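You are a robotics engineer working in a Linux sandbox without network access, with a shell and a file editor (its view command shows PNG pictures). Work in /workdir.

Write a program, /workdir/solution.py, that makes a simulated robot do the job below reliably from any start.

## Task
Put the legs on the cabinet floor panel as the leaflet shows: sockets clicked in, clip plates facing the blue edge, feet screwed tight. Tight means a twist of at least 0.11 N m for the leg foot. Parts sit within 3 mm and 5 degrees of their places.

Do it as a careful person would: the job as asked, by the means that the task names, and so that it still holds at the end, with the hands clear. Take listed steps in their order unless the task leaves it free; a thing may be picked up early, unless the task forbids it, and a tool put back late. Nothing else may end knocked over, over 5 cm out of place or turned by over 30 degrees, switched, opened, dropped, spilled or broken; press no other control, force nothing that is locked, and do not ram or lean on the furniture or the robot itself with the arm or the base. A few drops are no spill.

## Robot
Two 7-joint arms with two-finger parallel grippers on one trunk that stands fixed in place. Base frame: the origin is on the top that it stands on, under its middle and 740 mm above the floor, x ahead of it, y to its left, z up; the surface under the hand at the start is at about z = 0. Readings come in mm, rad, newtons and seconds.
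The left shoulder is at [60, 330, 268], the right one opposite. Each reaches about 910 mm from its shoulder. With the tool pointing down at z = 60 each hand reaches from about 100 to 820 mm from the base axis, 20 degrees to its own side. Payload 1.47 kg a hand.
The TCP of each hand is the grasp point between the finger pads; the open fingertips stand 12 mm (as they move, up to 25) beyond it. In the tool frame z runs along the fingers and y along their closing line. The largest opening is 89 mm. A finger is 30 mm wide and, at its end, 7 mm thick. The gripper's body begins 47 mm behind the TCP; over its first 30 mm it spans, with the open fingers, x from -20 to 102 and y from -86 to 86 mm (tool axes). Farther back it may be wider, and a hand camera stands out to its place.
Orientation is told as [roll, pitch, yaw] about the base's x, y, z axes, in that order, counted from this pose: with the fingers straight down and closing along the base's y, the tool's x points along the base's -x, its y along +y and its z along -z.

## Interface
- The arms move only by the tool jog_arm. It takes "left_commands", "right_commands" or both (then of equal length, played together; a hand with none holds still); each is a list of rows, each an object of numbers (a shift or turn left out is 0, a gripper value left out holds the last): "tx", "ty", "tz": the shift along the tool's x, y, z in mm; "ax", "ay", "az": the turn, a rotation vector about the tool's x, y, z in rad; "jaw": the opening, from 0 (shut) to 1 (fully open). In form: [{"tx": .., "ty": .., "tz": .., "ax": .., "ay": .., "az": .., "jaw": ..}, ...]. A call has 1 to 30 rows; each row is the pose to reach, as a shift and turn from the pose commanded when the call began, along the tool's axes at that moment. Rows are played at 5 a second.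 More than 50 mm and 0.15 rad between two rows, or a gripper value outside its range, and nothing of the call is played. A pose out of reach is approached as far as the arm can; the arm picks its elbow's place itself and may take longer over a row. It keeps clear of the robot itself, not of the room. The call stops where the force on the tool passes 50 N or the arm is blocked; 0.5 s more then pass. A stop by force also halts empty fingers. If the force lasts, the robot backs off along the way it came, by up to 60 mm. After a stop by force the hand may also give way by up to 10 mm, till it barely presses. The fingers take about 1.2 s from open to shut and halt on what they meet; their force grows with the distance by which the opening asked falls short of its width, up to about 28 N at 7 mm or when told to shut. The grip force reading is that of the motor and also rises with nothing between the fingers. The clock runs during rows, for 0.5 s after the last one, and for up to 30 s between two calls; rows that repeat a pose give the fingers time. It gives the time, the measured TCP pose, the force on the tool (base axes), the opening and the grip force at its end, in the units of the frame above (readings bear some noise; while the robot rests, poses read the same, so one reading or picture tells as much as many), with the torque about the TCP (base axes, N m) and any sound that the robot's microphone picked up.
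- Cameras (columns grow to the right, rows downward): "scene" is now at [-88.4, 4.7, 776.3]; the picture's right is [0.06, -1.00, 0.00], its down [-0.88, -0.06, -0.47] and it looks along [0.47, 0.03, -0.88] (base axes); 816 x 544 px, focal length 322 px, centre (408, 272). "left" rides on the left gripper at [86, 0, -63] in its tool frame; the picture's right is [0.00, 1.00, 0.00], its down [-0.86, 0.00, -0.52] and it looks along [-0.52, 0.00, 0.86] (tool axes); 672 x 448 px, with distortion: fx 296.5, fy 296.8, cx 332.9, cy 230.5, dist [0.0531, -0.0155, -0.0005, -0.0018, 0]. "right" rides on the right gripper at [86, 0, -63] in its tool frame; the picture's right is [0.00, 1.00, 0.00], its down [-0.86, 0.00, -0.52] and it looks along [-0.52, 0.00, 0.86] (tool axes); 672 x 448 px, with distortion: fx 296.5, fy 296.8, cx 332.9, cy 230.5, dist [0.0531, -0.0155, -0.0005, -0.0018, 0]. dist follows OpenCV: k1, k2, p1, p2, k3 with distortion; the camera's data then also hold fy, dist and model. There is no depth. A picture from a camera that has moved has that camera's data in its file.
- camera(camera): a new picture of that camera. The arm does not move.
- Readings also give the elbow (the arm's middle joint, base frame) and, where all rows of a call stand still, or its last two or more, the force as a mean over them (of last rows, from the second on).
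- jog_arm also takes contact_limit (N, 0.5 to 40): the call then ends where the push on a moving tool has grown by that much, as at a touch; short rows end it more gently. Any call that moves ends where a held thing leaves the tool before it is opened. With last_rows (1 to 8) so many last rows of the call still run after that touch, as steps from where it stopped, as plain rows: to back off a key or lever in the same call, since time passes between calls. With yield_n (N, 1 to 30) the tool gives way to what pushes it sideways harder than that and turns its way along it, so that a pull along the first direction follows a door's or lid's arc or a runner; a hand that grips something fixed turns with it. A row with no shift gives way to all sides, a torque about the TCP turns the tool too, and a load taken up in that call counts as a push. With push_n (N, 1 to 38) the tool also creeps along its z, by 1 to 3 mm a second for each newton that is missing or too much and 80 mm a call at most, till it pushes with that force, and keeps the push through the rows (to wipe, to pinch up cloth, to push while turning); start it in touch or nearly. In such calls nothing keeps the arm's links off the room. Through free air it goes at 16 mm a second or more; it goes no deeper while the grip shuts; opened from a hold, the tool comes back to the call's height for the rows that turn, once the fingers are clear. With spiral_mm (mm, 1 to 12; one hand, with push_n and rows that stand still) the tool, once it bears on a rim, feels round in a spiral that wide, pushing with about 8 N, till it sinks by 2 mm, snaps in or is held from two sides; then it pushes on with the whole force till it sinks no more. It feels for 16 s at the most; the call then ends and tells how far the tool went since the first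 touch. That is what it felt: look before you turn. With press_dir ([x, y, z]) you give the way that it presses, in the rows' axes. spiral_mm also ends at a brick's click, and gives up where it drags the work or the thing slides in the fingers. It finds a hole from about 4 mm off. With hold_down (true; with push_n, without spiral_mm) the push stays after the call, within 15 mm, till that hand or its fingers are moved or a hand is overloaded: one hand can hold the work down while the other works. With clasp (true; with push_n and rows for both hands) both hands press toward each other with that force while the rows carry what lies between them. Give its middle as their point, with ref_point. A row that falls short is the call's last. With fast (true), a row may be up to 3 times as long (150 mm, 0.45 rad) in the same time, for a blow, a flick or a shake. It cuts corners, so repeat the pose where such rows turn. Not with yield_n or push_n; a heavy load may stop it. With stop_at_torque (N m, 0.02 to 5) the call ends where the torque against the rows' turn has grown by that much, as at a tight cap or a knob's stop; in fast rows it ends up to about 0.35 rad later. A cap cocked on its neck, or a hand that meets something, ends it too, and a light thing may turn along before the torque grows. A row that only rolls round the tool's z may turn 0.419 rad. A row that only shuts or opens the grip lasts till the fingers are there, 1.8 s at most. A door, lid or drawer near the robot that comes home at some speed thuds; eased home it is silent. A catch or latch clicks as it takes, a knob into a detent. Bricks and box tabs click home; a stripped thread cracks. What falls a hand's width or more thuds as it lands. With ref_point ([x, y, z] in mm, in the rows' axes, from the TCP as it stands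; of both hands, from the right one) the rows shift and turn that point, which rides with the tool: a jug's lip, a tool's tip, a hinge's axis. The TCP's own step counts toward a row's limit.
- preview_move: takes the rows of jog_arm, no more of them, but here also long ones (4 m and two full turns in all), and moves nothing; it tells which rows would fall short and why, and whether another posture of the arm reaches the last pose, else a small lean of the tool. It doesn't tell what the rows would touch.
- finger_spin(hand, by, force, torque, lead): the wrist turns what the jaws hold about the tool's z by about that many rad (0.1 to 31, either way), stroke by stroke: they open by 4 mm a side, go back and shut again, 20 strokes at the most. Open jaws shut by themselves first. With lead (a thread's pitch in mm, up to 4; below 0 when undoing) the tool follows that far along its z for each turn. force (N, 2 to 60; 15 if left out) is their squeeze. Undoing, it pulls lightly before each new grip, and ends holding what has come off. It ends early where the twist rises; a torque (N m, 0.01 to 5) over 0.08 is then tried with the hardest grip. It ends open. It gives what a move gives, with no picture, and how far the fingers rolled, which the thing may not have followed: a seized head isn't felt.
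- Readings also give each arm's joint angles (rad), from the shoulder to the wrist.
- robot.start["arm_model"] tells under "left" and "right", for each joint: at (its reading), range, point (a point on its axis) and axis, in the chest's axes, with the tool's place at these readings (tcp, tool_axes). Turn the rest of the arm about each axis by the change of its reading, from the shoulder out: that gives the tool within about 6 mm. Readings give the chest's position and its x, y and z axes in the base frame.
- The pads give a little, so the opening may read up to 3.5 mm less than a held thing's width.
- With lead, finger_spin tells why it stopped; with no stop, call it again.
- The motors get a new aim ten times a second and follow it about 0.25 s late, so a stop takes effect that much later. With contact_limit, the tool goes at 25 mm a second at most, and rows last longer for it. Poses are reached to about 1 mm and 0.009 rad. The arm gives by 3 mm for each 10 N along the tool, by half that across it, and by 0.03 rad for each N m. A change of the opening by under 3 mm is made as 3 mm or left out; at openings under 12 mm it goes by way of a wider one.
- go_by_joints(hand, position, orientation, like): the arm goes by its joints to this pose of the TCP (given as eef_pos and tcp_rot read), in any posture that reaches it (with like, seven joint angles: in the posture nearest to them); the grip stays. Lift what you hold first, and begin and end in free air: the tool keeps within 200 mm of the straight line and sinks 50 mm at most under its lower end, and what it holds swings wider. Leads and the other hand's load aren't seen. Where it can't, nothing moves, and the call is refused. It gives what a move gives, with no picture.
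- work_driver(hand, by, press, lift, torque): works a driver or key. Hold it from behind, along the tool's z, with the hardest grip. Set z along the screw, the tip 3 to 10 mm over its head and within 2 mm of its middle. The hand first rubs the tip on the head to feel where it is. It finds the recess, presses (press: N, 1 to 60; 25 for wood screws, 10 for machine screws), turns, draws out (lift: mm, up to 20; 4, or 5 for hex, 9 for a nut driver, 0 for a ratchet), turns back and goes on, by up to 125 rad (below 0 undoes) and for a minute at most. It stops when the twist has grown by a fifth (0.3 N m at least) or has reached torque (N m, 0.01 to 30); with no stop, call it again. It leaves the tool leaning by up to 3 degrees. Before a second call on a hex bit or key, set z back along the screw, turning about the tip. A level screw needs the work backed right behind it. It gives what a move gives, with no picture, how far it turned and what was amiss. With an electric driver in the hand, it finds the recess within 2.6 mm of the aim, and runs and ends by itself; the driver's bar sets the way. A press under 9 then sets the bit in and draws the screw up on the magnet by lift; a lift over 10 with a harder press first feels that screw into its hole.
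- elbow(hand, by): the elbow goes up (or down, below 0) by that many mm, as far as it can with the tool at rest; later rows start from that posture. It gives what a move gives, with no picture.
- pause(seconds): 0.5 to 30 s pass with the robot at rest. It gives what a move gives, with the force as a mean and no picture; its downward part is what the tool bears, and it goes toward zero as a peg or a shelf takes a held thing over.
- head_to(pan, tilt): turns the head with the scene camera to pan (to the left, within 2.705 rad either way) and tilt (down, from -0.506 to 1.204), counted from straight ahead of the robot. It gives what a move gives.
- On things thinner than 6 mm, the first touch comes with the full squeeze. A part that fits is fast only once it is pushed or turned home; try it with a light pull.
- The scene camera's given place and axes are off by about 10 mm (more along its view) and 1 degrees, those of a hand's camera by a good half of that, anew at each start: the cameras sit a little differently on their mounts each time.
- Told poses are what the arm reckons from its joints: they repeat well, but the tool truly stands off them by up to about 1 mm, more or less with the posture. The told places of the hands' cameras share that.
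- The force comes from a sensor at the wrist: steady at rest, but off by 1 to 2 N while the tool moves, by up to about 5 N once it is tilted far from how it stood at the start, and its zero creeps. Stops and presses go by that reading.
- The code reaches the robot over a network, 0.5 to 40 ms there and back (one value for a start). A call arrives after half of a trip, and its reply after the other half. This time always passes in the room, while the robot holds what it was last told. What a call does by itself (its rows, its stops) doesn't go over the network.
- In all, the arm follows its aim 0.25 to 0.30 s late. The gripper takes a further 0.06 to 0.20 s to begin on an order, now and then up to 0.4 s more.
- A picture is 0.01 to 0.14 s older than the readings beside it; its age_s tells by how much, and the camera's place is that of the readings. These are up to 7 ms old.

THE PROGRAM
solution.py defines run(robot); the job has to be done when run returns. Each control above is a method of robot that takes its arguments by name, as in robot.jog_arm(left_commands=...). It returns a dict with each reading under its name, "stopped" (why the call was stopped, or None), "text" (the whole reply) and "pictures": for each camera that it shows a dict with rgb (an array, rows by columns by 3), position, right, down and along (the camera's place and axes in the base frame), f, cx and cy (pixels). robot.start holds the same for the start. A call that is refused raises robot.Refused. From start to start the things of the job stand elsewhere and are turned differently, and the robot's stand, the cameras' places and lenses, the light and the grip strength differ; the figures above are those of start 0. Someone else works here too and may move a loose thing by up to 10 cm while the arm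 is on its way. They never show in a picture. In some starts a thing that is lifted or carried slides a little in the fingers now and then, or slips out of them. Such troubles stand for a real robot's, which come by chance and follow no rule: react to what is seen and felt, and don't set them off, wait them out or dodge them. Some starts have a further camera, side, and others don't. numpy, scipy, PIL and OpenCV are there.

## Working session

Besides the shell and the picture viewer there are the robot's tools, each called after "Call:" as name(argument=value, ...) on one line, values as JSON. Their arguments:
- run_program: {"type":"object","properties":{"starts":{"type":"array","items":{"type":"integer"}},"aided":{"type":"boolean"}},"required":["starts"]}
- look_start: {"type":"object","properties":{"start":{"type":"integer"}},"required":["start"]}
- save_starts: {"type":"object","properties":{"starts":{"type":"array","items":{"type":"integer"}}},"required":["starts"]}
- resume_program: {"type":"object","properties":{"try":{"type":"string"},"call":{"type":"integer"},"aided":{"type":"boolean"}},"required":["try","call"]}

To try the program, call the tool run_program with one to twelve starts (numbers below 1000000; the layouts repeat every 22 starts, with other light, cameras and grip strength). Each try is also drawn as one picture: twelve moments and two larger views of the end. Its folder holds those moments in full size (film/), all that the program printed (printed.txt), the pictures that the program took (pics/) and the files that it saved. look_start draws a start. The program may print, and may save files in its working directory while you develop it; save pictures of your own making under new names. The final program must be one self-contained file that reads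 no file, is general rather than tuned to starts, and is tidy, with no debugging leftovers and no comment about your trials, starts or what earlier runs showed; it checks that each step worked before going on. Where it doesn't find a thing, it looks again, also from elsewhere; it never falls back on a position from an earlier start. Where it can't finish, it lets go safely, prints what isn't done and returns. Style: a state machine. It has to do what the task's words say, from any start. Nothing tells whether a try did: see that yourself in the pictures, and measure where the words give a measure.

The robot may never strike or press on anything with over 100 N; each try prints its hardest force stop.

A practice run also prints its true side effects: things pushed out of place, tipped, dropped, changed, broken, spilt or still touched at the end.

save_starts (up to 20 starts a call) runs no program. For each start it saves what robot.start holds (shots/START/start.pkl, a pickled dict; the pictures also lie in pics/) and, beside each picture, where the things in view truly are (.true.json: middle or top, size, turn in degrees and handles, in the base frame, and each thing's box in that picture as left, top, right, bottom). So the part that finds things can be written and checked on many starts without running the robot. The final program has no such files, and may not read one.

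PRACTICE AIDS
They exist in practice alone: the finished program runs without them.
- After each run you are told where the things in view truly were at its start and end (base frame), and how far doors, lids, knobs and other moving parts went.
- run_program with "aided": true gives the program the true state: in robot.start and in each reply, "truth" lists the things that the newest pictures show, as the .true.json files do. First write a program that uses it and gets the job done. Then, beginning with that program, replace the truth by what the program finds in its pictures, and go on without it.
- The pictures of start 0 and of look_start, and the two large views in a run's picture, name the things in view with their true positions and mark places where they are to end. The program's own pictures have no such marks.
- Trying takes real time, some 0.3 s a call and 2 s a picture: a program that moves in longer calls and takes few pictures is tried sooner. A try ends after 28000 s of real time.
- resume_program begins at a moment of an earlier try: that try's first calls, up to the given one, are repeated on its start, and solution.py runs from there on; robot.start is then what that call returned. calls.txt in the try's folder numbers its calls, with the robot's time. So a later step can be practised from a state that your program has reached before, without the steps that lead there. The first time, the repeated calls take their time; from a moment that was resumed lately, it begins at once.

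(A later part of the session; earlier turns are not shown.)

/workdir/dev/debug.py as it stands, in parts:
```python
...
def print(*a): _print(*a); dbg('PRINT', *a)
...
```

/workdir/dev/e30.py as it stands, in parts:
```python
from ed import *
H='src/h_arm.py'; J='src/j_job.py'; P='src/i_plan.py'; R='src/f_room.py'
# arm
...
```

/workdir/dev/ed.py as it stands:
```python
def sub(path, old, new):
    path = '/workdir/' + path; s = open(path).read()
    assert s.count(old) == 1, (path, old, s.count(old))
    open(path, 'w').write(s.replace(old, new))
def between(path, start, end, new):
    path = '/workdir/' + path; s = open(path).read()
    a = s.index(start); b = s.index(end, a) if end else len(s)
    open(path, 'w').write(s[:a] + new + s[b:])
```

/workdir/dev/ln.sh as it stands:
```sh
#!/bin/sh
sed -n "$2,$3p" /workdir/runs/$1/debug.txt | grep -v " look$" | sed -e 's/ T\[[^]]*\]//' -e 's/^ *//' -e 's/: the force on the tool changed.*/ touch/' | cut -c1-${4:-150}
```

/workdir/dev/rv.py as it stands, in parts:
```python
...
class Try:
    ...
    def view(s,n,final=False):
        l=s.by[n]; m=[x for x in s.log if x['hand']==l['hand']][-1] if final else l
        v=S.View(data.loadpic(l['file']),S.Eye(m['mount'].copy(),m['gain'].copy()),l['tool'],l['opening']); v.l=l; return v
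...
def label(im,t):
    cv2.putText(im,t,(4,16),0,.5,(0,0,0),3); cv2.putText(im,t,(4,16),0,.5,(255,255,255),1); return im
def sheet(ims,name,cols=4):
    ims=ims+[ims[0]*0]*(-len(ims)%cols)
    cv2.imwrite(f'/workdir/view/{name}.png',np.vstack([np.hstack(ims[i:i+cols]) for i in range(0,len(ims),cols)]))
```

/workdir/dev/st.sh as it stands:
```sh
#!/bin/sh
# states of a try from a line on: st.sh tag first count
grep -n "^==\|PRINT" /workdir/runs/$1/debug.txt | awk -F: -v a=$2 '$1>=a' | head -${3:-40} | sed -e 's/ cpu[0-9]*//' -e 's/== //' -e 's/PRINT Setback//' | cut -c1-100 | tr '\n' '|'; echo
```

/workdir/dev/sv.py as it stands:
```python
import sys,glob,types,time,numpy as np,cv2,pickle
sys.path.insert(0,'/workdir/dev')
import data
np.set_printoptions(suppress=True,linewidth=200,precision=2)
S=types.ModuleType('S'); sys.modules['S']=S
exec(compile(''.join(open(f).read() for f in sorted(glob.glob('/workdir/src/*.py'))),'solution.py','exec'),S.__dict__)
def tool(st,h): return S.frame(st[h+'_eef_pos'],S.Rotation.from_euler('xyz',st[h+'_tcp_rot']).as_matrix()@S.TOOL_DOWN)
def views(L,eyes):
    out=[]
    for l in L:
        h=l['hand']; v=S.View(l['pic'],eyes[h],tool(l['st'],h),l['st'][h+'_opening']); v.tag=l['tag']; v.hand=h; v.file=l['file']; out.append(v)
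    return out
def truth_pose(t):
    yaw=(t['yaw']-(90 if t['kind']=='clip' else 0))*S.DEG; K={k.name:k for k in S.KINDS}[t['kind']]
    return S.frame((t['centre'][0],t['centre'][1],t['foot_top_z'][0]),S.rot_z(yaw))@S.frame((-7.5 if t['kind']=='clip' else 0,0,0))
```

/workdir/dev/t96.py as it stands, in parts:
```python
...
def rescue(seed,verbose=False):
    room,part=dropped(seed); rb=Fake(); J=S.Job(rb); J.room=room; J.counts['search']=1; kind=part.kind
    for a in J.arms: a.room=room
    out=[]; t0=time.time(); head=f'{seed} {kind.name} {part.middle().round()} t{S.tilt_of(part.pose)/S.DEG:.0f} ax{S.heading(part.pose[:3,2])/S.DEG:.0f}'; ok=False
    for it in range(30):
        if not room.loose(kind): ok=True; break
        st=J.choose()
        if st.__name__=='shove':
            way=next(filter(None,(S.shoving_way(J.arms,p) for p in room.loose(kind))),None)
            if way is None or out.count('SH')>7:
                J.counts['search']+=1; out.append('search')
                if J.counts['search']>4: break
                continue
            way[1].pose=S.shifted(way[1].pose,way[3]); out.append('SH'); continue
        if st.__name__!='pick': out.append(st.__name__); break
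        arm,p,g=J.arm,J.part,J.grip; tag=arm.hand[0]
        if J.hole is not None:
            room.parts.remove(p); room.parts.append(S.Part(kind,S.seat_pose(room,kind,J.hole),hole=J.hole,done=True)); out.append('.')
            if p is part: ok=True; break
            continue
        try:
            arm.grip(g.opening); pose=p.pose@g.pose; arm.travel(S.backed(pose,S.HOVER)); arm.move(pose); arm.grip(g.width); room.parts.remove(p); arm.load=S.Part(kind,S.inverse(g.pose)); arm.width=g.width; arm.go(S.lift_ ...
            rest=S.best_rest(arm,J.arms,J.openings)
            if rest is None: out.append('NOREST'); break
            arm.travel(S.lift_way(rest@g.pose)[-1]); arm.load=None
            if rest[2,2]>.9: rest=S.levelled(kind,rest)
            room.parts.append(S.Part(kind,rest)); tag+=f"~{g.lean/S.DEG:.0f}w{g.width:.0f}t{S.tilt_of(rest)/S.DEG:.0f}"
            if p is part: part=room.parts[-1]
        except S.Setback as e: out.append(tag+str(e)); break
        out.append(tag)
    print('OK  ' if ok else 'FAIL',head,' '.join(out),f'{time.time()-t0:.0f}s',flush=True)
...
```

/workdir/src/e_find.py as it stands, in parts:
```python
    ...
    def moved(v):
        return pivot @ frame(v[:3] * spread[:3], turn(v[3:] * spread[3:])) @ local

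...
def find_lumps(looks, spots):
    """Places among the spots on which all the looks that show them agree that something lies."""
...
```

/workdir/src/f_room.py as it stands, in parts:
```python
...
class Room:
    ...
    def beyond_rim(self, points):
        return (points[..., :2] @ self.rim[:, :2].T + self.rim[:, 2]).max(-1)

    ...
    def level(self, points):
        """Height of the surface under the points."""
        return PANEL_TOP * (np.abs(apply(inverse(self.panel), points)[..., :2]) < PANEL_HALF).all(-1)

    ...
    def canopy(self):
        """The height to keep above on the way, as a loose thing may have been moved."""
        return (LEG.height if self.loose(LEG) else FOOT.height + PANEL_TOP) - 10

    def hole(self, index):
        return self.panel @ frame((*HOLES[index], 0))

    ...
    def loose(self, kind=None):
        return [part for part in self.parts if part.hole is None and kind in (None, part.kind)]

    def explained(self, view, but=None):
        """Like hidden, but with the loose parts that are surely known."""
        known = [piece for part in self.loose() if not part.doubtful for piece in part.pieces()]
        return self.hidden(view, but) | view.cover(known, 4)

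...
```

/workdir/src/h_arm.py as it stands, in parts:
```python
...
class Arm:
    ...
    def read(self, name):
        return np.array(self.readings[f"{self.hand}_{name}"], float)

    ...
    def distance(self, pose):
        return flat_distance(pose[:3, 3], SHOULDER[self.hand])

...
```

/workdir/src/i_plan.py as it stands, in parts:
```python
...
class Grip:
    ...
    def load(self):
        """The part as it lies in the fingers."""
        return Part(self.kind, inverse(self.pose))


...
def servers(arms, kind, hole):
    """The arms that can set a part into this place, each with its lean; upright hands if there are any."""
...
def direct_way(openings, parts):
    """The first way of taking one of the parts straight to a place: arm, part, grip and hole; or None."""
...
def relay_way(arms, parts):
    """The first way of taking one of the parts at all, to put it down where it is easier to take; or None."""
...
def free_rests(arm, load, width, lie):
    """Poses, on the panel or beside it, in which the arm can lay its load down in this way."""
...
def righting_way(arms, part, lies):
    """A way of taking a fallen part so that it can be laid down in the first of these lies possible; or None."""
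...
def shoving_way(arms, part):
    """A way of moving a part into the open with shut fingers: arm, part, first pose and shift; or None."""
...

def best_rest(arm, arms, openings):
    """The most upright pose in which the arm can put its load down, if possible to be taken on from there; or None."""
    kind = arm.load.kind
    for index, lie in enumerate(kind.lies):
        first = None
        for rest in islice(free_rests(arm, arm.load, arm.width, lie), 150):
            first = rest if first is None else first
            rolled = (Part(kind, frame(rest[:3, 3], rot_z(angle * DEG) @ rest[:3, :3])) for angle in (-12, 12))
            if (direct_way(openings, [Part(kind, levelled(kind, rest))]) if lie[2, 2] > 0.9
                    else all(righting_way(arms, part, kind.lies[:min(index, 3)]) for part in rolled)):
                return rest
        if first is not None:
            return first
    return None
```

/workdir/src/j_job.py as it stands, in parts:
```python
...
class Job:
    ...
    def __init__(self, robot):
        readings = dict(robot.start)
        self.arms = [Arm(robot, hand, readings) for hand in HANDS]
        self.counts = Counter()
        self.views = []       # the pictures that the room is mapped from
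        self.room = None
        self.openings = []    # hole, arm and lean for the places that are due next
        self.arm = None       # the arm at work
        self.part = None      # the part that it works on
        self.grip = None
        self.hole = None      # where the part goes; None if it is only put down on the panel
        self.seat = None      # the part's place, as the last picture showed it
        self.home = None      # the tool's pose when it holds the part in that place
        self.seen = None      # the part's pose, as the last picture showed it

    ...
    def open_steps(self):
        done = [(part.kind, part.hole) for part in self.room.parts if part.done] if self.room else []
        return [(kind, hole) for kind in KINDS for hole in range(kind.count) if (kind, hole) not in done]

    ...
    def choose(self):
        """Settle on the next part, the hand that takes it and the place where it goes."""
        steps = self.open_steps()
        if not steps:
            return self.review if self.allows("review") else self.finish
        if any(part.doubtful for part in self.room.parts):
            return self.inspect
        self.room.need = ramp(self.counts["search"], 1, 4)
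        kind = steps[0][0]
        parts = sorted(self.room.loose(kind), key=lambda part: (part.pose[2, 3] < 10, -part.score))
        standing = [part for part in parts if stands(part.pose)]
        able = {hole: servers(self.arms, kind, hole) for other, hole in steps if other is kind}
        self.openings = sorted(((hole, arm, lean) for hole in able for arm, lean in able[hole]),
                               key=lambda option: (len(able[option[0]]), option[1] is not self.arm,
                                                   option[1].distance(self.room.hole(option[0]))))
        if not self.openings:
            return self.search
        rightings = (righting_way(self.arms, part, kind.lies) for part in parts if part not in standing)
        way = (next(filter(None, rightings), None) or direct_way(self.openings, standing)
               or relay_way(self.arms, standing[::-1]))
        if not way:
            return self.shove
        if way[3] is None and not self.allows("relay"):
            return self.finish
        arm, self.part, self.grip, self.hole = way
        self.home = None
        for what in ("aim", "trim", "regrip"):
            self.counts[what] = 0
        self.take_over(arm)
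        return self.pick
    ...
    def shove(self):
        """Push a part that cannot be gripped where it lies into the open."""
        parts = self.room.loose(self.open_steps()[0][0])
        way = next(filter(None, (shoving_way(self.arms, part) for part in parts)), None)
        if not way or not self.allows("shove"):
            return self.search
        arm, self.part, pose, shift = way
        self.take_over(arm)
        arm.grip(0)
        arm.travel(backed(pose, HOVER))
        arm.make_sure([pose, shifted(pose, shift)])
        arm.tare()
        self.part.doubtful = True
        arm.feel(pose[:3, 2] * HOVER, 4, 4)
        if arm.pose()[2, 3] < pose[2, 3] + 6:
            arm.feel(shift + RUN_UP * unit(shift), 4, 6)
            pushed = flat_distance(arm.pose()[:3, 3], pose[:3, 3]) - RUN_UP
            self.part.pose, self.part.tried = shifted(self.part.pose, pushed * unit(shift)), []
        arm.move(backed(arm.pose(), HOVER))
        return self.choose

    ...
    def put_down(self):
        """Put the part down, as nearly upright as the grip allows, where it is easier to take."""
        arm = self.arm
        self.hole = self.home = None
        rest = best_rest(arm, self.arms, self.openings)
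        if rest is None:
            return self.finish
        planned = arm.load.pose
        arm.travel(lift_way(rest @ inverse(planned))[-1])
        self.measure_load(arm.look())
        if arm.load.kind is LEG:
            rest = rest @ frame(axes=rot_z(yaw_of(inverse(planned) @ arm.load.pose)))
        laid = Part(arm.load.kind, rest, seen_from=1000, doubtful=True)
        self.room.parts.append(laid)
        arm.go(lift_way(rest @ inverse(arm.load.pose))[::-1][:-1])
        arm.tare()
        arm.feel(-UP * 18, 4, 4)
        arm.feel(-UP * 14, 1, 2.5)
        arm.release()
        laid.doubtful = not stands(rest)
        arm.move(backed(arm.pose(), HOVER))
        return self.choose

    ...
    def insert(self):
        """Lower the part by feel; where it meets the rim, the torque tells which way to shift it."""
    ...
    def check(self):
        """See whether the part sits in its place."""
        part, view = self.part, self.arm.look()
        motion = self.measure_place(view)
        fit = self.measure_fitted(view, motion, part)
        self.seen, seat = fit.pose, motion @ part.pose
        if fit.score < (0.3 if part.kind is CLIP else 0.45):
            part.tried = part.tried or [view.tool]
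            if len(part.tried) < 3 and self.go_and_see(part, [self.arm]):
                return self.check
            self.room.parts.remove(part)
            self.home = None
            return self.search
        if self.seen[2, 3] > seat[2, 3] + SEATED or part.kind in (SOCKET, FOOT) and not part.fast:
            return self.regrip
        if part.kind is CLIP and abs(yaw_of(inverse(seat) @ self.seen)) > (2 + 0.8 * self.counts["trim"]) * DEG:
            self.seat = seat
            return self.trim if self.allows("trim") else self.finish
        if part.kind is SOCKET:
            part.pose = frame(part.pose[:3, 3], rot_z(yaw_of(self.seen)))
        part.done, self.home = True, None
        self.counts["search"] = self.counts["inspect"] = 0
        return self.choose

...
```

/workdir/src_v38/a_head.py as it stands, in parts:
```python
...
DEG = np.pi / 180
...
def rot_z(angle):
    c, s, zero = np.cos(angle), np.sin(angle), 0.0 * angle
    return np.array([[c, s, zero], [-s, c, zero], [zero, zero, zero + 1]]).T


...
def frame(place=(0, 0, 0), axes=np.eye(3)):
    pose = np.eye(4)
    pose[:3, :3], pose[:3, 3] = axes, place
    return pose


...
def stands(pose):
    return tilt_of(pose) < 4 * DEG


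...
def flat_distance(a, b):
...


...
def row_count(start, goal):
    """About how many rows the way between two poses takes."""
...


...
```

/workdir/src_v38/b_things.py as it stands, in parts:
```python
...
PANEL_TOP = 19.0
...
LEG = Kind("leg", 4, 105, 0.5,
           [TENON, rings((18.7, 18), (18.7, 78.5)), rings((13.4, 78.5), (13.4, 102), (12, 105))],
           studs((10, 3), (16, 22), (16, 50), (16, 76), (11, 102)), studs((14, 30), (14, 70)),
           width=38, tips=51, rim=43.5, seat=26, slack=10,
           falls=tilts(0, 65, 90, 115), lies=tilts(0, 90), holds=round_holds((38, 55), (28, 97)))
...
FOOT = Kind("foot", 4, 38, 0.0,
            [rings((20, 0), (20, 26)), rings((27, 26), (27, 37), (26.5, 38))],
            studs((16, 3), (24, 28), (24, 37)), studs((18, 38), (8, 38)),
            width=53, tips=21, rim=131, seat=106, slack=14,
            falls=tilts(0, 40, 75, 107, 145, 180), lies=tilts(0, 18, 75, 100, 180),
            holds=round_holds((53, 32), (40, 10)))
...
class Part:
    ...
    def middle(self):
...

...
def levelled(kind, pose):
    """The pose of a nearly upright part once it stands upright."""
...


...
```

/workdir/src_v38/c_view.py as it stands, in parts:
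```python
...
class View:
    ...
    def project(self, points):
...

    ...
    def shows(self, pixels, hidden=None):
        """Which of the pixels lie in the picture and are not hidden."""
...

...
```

View /workdir/view/a.png

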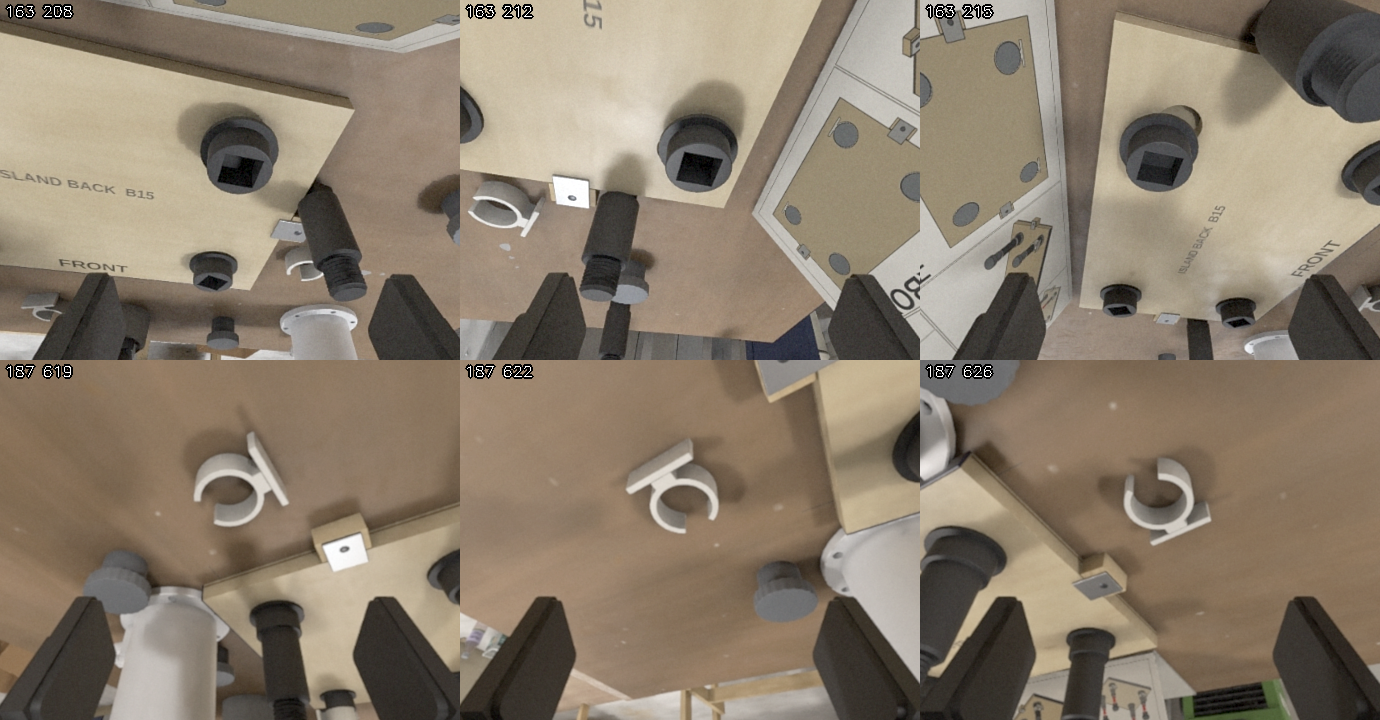

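```bash
cd /workdir/dev; ./ln.sh 039_start187 878 930 170; ./st.sh 039_start187 1380 90 | cut -c1-3000; grep -n "loose" ../runs/039_start187/debug.txt | tail -12 | cut -c1-300
```

```text
== put_down cpu117
640 t1052 l jog7  [262.6 385.3 259.4] [0.5 -20.2 -175.6] F[0.1 0.1 -0.1] op48.0  
641 t1055 l go_  [293.1 169.8 149.1] [0.5 -20.4 179.3] F[0.1 -0.1 0.0] op48.0  
load clip s0.78 in tool [5.69, -0.58, 35.18] ax[-20.2, 0.5] yaw-0.5 moved [0.4, -0.4, -0.2] [-0.0, -0.2, 0.1]
643 t1059 l jog4 cont8 [267.7 170.3 78.9] [0.5 -20.5 179.3] F[0.1 0.1 0.0] op48.0  
644 t1060 l jog5 cont4 [267.6 169.5 61.0] [0.5 -20.5 179.3] F[0.2 -0.1 0.1] op48.0  
645 t1063 l jog14 cont2.5 [267.8 169.5 53.7] [0.5 -20.5 179.3] F[-0.1 0.2 0.5] op48.0 stopped in row 10 (left hand) touch
646 t1064 l jog1  [267.8 169.5 53.6] [0.5 -20.5 179.3] F[0.0 0.0 0.3] op60.1  
647 t1066 l jog5  [303.0 170.5 147.6] [0.6 -20.4 179.3] F[-0.1 -0.1 0.2] op60.1  
== choose cpu119
loose [('f', 72.0, 432.0, 0.9), ('f', 412.0, -185.0, 0.9), ('f', 53.0, 228.0, 0.9), ('f', 129.0, -115.0, 0.9), ('c', 260.0, 170.0, 1.0)]
== pick cpu119 left clip [260.0, 170.0, 19.0] hole 0 lean 30 room 16 op 62
648 t1067 l jog1  [302.9 170.4 147.4] [0.5 -20.5 179.3] F[0.0 -0.2 0.2] op62.7  
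649 t1070 l go_  [200.9 152.9 138.6] [-0.1 -30.2 15.9] F[0.2 0.0 0.3] op62.7  
651 t1071 l jog1  [200.9 153.0 138.5] [-0.1 -30.1 16.1] F[0.6 0.0 0.5] op62.7  
== choose cpu120
loose [('f', 72.0, 432.0, 0.9), ('f', 412.0, -185.0, 0.9), ('f', 53.0, 228.0, 0.9), ('f', 129.0, -115.0, 0.9), ('c', 262.0, 169.0, 0.9)]
== pick cpu121 left clip [262.1, 169.1, 19.0] hole None lean 0 room 17 op 62
652 t1073 l jog1  [200.9 153.0 138.5] [-0.1 -30.1 16.1] F[0.6 0.0 0.5] op62.7  
653 t1076 l go_  [262.7 169.3 154.9] [0.0 0.1 179.5] F[0.3 0.2 0.2] op62.7  
655 t1080 l jog4 cont8 [260.3 170.4 69.6] [0.0 0.1 179.5] F[0.3 -0.2 0.4] op62.7  
657 t1081 l jog1  [262.9 169.8 69.6] [0.1 -0.4 179.4] F[0.1 -0.1 0.4] op62.7  
658 t1082 l jog2  [261.7 169.5 69.4] [0.1 -0.4 179.4] F[0.2 -0.2 0.3] op62.7  
659 t1083 l jog2  [261.8 170.5 69.6] [0.1 -0.4 179.5] F[0.1 -0.1 0.1] op62.7  
660 t1084 l jog4 cont6 [261.7 170.8 54.4] [0.1 -0.4 179.4] F[0.0 -0.3 0.3] op62.7  
661 t1086 l jog1  [261.7 170.8 54.5] [0.1 -0.4 179.4] F[-0.1 -0.2 0.7] op48.0  
662 t1088 l jog5  [261.6 170.8 154.7] [0.1 -0.4 179.5] F[0.0 -0.1 0.0] op48.0  
load clip s0.59 in tool [-0.19, -0.7, 35.99] ax[-0.3, 0.1] yaw0.8 moved [-0.7, 0.7, -0.5] [-0.0, 0.1, -0.8]
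== put_down cpu121
664 t1091 l jog1  [260.9 169.5 154.5] [0.1 -0.4 -179.0] F[0.2 0.0 0.0] op48.0  
load clip s0.60 in tool [-0.48, -0.89, 36.29] ax[-0.3, 0.1] yaw0.8 moved [-0.3, 0.2, -0.3] [-0.0, 0.1, 0.0]
666 t1095 l jog4 cont8 [261.1 169.5 80.8] [0.0 0.1 -179.1] F[-0.1 0.3 0.1] op48.0  
667 t1097 l jog5 cont4 [261.5 169.4 62.9] [0.0 0.1 -179.1] F[0.3 -0.5 0.0] op48.0  
668 t1100 l jog14 cont2.5 [261.7 169.2 54.7] [0.0 0.0 -179.1] F[0.3 -0.4 0.6] op48.0 stopped in row 11 (left hand) touch
669 t1101 l jog1  [261.7 169.2 54.6] [0.0 0.0 -179.1] F[0.4 -0.3 0.3] op60.1  
670 t1102 l jog5  [261.3 169.4 154.9] [0.0 0.1 -179.0] F[0.3 -0.2 -0.3] op60.1  
== choose cpu123
loose [('f', 72.0, 432.0, 0.9), ('f', 412.0, -185.0, 0.9), ('f', 53.0, 228.0, 0.9), ('f', 129.0, -115.0, 0.9), ('c', 260.0, 170.0, 1.0)]
== pick cpu124 left clip [260.0, 170.0, 19.0] hole 0 lean 30 room 16 op 62
671 t1104 l jog1  [261.4 169.2 154.8] [0.0 0.0 -179.1] F[0.3 -0.2 -0.3] op62.7  
672 t1108 l go_  [201.1 153.3 139.0] [0.2 -29.8 15.6] F[0.6 -0.1 0.1] op62.7  
674 t1108 l jog1  [201.0 153.2 137.7] [0.2 -30.3 16.2] F[0.4 0.1 0.3] op62.7  
== choose cpu124
loose [('f', 72.0, 432.0, 0.9), ('f', 412.0, -185.0, 0.9), ('f', 53.0, 228.0, 0.9), ('f', 129.0, -115.0, 0.9), ('c', 262.0, 169.0, 0.9)]
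== pick cpu125 left clip [262.4, 168.8, 19.0] hole None lean 0 room 17 op 62
675 t1110 l jog1  [201.0 153.2 137.7] [0.1 -30.3 16.2] F[0.4 0.1 0.0] op62.7  
1383:: the clip slipped out of the fingers|1384:recover|1388:search|1411:choose|1413:shove|1414:search|1435:choose|1437:shove|1438:search|1459:choose|1461:shove|1462:search|1483:choose|1485:shove|1486:search|1507:choose|1509:shove|1510:search|1531:choose|1533:shove|1534:search|1555:choose|1557:shove|1558:search|1579:choose|1581:shove|1582:search|1583:finish|1584:PRINT Not done: clip 1, foot 1, foot 2, foot 3, foot 4|
1312:  loose [('f', 72.0, 432.0, 0.9), ('f', 412.0, -185.0, 0.9), ('f', 53.0, 228.0, 0.9), ('f', 129.0, -115.0, 0.9), ('c', 262.0, 168.0, 0.9)]
1334:  loose [('f', 72.0, 432.0, 0.9), ('f', 412.0, -185.0, 0.9), ('f', 53.0, 228.0, 0.9), ('f', 129.0, -115.0, 0.9), ('c', 260.0, 170.0, 1.0)]
1341:  loose [('f', 72.0, 432.0, 0.9), ('f', 412.0, -185.0, 0.9), ('f', 53.0, 228.0, 0.9), ('f', 129.0, -115.0, 0.9), ('c', 262.0, 169.0, 0.9)]
1364:  loose [('f', 72.0, 432.0, 0.9), ('f', 412.0, -185.0, 0.9), ('f', 53.0, 228.0, 0.9), ('f', 129.0, -115.0, 0.9), ('c', 260.0, 170.0, 1.0)]
1412:  loose [('f', 72.0, 432.0, 0.9), ('f', 412.0, -185.0, 0.9), ('f', 53.0, 228.0, 0.9), ('f', 129.0, -115.0, 0.9)]
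1436:  loose [('f', 72.0, 432.0, 0.9), ('f', 412.0, -185.0, 0.9), ('f', 53.0, 228.0, 0.9), ('f', 129.0, -115.0, 0.9)]
1460:  loose [('f', 72.0, 432.0, 0.9), ('f', 412.0, -185.0, 0.9), ('f', 53.0, 228.0, 0.9), ('f', 129.0, -115.0, 0.9)]
1484:  loose [('f', 72.0, 432.0, 0.9), ('f', 412.0, -185.0, 0.9), ('f', 53.0, 228.0, 0.9), ('f', 129.0, -115.0, 0.9)]
1508:  loose [('f', 72.0, 432.0, 0.9), ('f', 412.0, -185.0, 0.9), ('f', 53.0, 228.0, 0.9), ('f', 129.0, -115.0, 0.9)]
1532:  loose [('f', 72.0, 432.0, 0.9), ('f', 412.0, -185.0, 0.9), ('f', 53.0, 228.0, 0.9), ('f', 129.0, -115.0, 0.9)]
1556:  loose [('f', 72.0, 432.0, 0.9), ('f', 412.0, -185.0, 0.9), ('f', 53.0, 228.0, 0.9), ('f', 129.0, -115.0, 0.9)]
1580:  loose [('f', 72.0, 432.0, 0.9), ('f', 412.0, -185.0, 0.9), ('f', 53.0, 228.0, 0.9), ('f', 129.0, -115.0, 0.9)]
```

```bash
cd /workdir/dev; cat > t102.py <<'EOF'
"""Lumps of all searches at two heights."""
from rv import *
def searches(tag):
    T=Try(tag); L=open(T.d+'/debug.txt').read().split('\n')
    for i,l in enumerate(L):
        if not l.startswith('== search'): continue
        ns=[]
        for x in L[i+1:]:
            if x.startswith('=='): break
            if x.endswith(' look'): ns.append(int(x.split()[0]))
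        if len(ns)==10: yield T,ns
if __name__=='__main__':
  for tag in sys.argv[1:]:
    for T,ns in list(searches(tag))[-2:]:
        room=T.room(ns[0]); V=[T.view(n) for n in ns]; looks=[(v,room.explained(v)) for v in V]; sp=room.spots[room.beyond_rim(room.spots)<-22]
        print(tag,ns[0],[[l[:2].round().astype(int).tolist() for l in S.find_lumps(looks,sp+S.UP*h)] for h in (0,15,30)],flush=True)
EOF
python3 t102.py 039_start187 039_start174 039_start181 039_start182 039_start189 039_start145 039_start154 039_start157 039_start164 039_start180 039_start183
```

```text
039_start187 1118 [[], [[-136, 383], [-135, -388]], [[-128, 360], [-127, -363], [-134, 731], [-138, -88], [-138, 65]]]
039_start187 1138 [[], [], []]
039_start174 518 [[], [], []]
039_start174 538 [[], [], []]
039_start181 1159 [[], [[-90, 384], [-92, -385]], [[-85, 371], [-85, -372], [-90, 118], [-91, -110]]]
039_start181 1179 [[], [], [[660, -406], [660, -298], [660, -190], [660, 474], [660, 576]]]
039_start182 469 [[], [], []]
039_start182 489 [[], [[375, -623]], [[377, -621], [624, -621], [480, -621], [281, -622]]]
039_start189 609 [[], [], [[-324, -9]]]
039_start189 629 [[], [], [[-314, 40], [-242, 112]]]
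039_start145 542 [[[237, 204]], [[241, 201]], [[-318, 0]]]
039_start145 602 [[[337, -189]], [[326, -188]], []]
039_start154 544 [[[540, 377]], [[526, 374]], []]
039_start154 623 [[[207, 290]], [[207, 288]], [[209, 288]]]
039_start157 417 [[[462, 427]], [[465, 433]], [[-44, 110]]]
039_start157 463 [[[441, 405]], [[437, 404]], []]
039_start164 579 [[[640, 586], [443, 365]], [[637, 583]], [[632, 582], [-44, -146], [-44, 110]]]
039_start164 731 [[[363, -185]], [[362, -183]], [[361, -176], [-44, -149], [-44, 107]]]
039_start180 595 [[[237, -603]], [[240, -604]], []]
039_start180 922 [[[324, 63]], [[324, 61]], [[324, 61]]]
039_start183 572 [[[450, 44]], [], []]
039_start183 649 [[[105, -64]], [[109, -63]], [[113, -61]]]
```

```bash
cd /workdir/dev; cat > t103.py <<'EOF'
from t102 import *
T,ns=list(searches(sys.argv[1]))[-1]; c=np.array(eval(sys.argv[2]),float); room=T.room(ns[0]); ims=[]
for n in ns:
    v=T.view(n); p=v.project(c)
    if not v.shows(p[None],v.fingers*0)[0]: continue
    x0,y0=np.clip(p.astype(int)-50,0,np.array([672,448])-100); im=(255*(v.rgb[:,:,::-1]/255.)**.7).astype(np.uint8); h=room.explained(v)
    a=cv2.resize(im[y0:y0+100,x0:x0+100],(300,300),interpolation=cv2.INTER_CUBIC); m=cv2.resize(h[y0:y0+100,x0:x0+100],(300,300),interpolation=0)
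    cv2.drawContours(a,cv2.findContours(m,cv2.RETR_LIST,1)[0],-1,(0,255,0),1); ims.append(label(a,str(n)))
sheet(ims,'a',4)
EOF
python3 t103.py 039_start187 "(260,371,40)"
```

```text
(no output)
```

View /workdir/view/a.png

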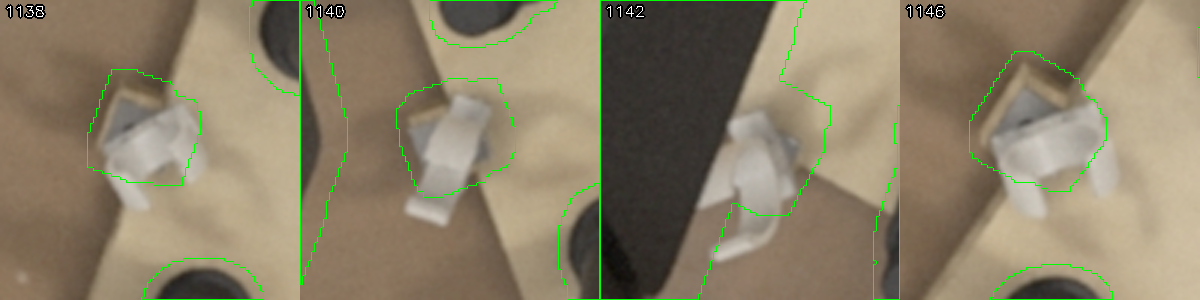

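```bash
cd /workdir; python3 - <<'EOF'
import sys; sys.path.insert(0,'dev')
from ed import *
between('src/i_plan.py','def best_rest','','''def best_rest(arm, arms, openings, used):
    """The most upright new pose in which the arm can put its load down, if possible one to be taken on from."""
    kind = arm.load.kind
    for index, lie in enumerate(kind.lies):
        first, upright = None, lie[2, 2] > 0.9
        rests = free_rests(arm, arm.load, arm.width, lie)
        for rest in islice((rest for rest in rests if all(row_count(rest, old) > 1 for old in used)), 150):
            first = rest if first is None else first
            pose, stray = (levelled(kind, rest), 4 * DEG) if upright else (rest, 12 * DEG)
            outcomes = (Part(kind, frame(pose[:3, 3] + (3 * side, 0, 0), rot_z(stray * side) @ pose[:3, :3]))
                        for side in (1, -1))
            if all(direct_way(openings, [part]) if upright else righting_way(arms, part, kind.lies[:min(index, 3)])
                   for part in outcomes):
                return rest
        if first is not None:
            return first
    return None


''')
sub('src/j_job.py','''        rest = best_rest(arm, self.arms, self.openings)
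        if rest is None:
            return self.finish
''','''        rest = best_rest(arm, self.arms, self.openings, self.rests)
        if rest is None:
            return self.finish
        self.rests = self.rests[-3:] + [rest]
''')
sub('src/j_job.py','''        self.arm = None       # the arm at work
''','''        self.rests = []       # the last poses in which parts were put down to no avail
        self.arm = None       # the arm at work
''')
sub('src/j_job.py','''        part.done, self.home = True, None
''','''        part.done, self.home, self.rests = True, None, []
''')
between('src/j_job.py','''        kind = steps[0][0]
        parts = sorted(''','''        if not way:
            return self.shove''','''        kind = steps[0][0]
        able = {hole: servers(self.arms, kind, hole) for other, hole in steps if other is kind}
        self.openings = sorted(((hole, arm, lean) for hole in able for arm, lean in able[hole]),
                               key=lambda option: (len(able[option[0]]), option[1] is not self.arm,
                                                   option[1].distance(self.room.hole(option[0]))))
        self.wanted = self.room.loose(kind) if self.openings else self.room.in_the_way(kind, able)
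        self.wanted.sort(key=lambda part: (part.pose[2, 3] < 10, -part.score))
        standing = [part for part in self.wanted if stands(part.pose)]
        rightings = (righting_way(self.arms, part, part.kind.lies) for part in self.wanted if part not in standing)
        way = (next(filter(None, rightings), None) or direct_way(self.openings, standing)
               or relay_way(self.arms, standing[::-1]))
''')
sub('src/j_job.py','''        parts = self.room.loose(self.open_steps()[0][0])
        way = next(filter(None, (shoving_way(self.arms, part) for part in parts)), None)
''','''        way = next(filter(None, (shoving_way(self.arms, part) for part in self.wanted)), None)
''')
sub('src/j_job.py','''        self.rests = []       #''','''        self.wanted = []      # the loose parts that are due next, or else those that bar their places
        self.rests = []       #''')
sub('src/f_room.py','''    def explained(self''','''    def in_the_way(self, kind, holes):
        """The loose parts, of this kind or on the panel, that lie close to one of the holes."""
        return [part for part in self.loose() if (part.kind is kind or self.level(part.middle()))
                and any(flat_distance(part.middle(), self.hole(hole)[:3, 3]) < 110 for hole in holes)]

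    def explained(self''')
sub('dev/t14.py','S.best_rest(arm,J.arms,J.openings)','S.best_rest(arm,J.arms,J.openings,[])')
sub('dev/t96.py','S.best_rest(arm,J.arms,J.openings)','S.best_rest(arm,J.arms,J.openings,[])')
sub('dev/t96.py','for p in room.loose(kind))','for p in J.wanted)')
EOF
tail -5 src/i_plan.py; cd dev; (python3 t17.py 0 1 2 3 4 5 6 7 8 9 10 > /tmp/a.txt &); python3 t17.py 11 12 13 14 15 16 17 18 19 20 21 > /tmp/b.txt; sleep 15; cat /tmp/a.txt /tmp/b.txt | grep -v "review rows" | cut -c1-200; grep "/30" /tmp/a.txt /tmp/b.txt | cut -c1-200; cd ..; awk 'length>120' src/*.py
```

```text
        if first is not None:
            return first
    return None


/tmp/a.txt:5 lS0/30 lS2 lS1 lS3 lL0 lL2 rL1 lL~20w38 lL3 lC[lrlr]1 lC~20w48 rC[lrl-]0/30 lF<180>0 lF<180>2 rF<180>1 rF<180>3 review rows 441 fl 38 30s 
/tmp/b.txt:11 lS0/30 lS2 lS1 rS~20w46 rS3 rL1 rL0/30 lL2 lL3 lC[lrlr]1 lC~40w48(2/7) lC[----]0/30 lF<97>0/30 lF<180>2 lF<180>1 lF~30w53 lF<180>3 review rows 459 fl 37 31s 
/tmp/b.txt:14 rS0 rS1 lS2 lS3 lL0 rL1 rL~20w38 rL3 lL~20w38 lL2 lC[lrl-]0/30(8/7) lC[lrlr]1 lF<180>0 lF<180>2 lF<180>1 rF~20w53 rF<180>3 review rows 441 fl 37 26s 
/tmp/b.txt:16 lS0/30 lS2 rS1 lS~20w46 lS3 lL0/30 lL2 rL~20w38 rL1 lL~20w38 lL3 rC~0w11 rC[lrlr]1 lC~20w48 rC[lrl-]0/30 lF<180>0 lF<180>2 lF<180>1 rF~20w53 rF<180>3 review rows 476 fl 47 29s 
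/tmp/b.txt:18 lS0/30 lS2 rS~20w46 rS1 lS~20w46 lS3 lL0/30 lL2 lL1 rL~20w38 rL3 rC[lrlr]1 lC[l-l-]0/30 lF<142>0/30 lF<180>2 rF<180>1 rF~20w53 rF<180>3 review rows 464 fl 42 33s 
```

```bash
cd /workdir; python3 - <<'EOF'
import sys; sys.path.insert(0,'dev')
from ed import *
sub('src/f_room.py','''        return (LEG.height if self.loose(LEG) else FOOT.height + PANEL_TOP) - 10
''','''        return LEG.height - 28 if self.loose(LEG) else FOOT.height + 9
''')
sub('src/f_room.py','''"""The height to keep above on the way, as a loose thing may have been moved."""''','''"""The height to keep a margin above on the way, as a loose thing may have been moved."""''')
sub('src/j_job.py','the last poses in which parts were put down to no avail','where parts were last put down, since one was fitted')
EOF
./build.sh; cd dev;  python3 t17.py 0 2 11 13| cut -c1-200
```

```text
2313 solution.py
0 lS0 lS2 rS1 lS~20w46 lS3 lL0 lL2 lL1 rL~20w38 rL3 rC[lrlr]1 lC[lrlr]0 lF<180>0 rF<180>1 rF~20w53 rF<180>3 lF~20w53 lF<180>2 review rows 404 fl 40 22s 
2 lS0 lS2 lS1 rS3 rL1 rL3 lL0 lL2 rC~0w11 rC[lrlr]1 lC~-20w48 lC[lrlr]0 lF<180>0 rF~20w53 rF<180>1 lF~20w53 lF<180>2 rF~20w53 rF<180>3 review rows 404 fl 45 28s 
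11 lS0/30 lS2 lS1 rS~20w46 rS3 rL1 rL0/30 lL2 lL3 lC[lrlr]1 lC~40w48(2/7) lC[----]0/30 lF<97>0/30 lF<180>2 lF<180>1 lF~30w53 lF<180>3 review rows 432 fl 37 28s 
13 rS0 rS1 rS2 rS3 rL0 rL1 rL~20w38 rL2 lL~20w38 lL3 rC[lrlr]0 lC~30w56 lC[lrlr]1 rF<180>1 rF<180>0 rF<180>2 rF~20w53 rF<180>3 review rows 423 fl 39 32s 
```

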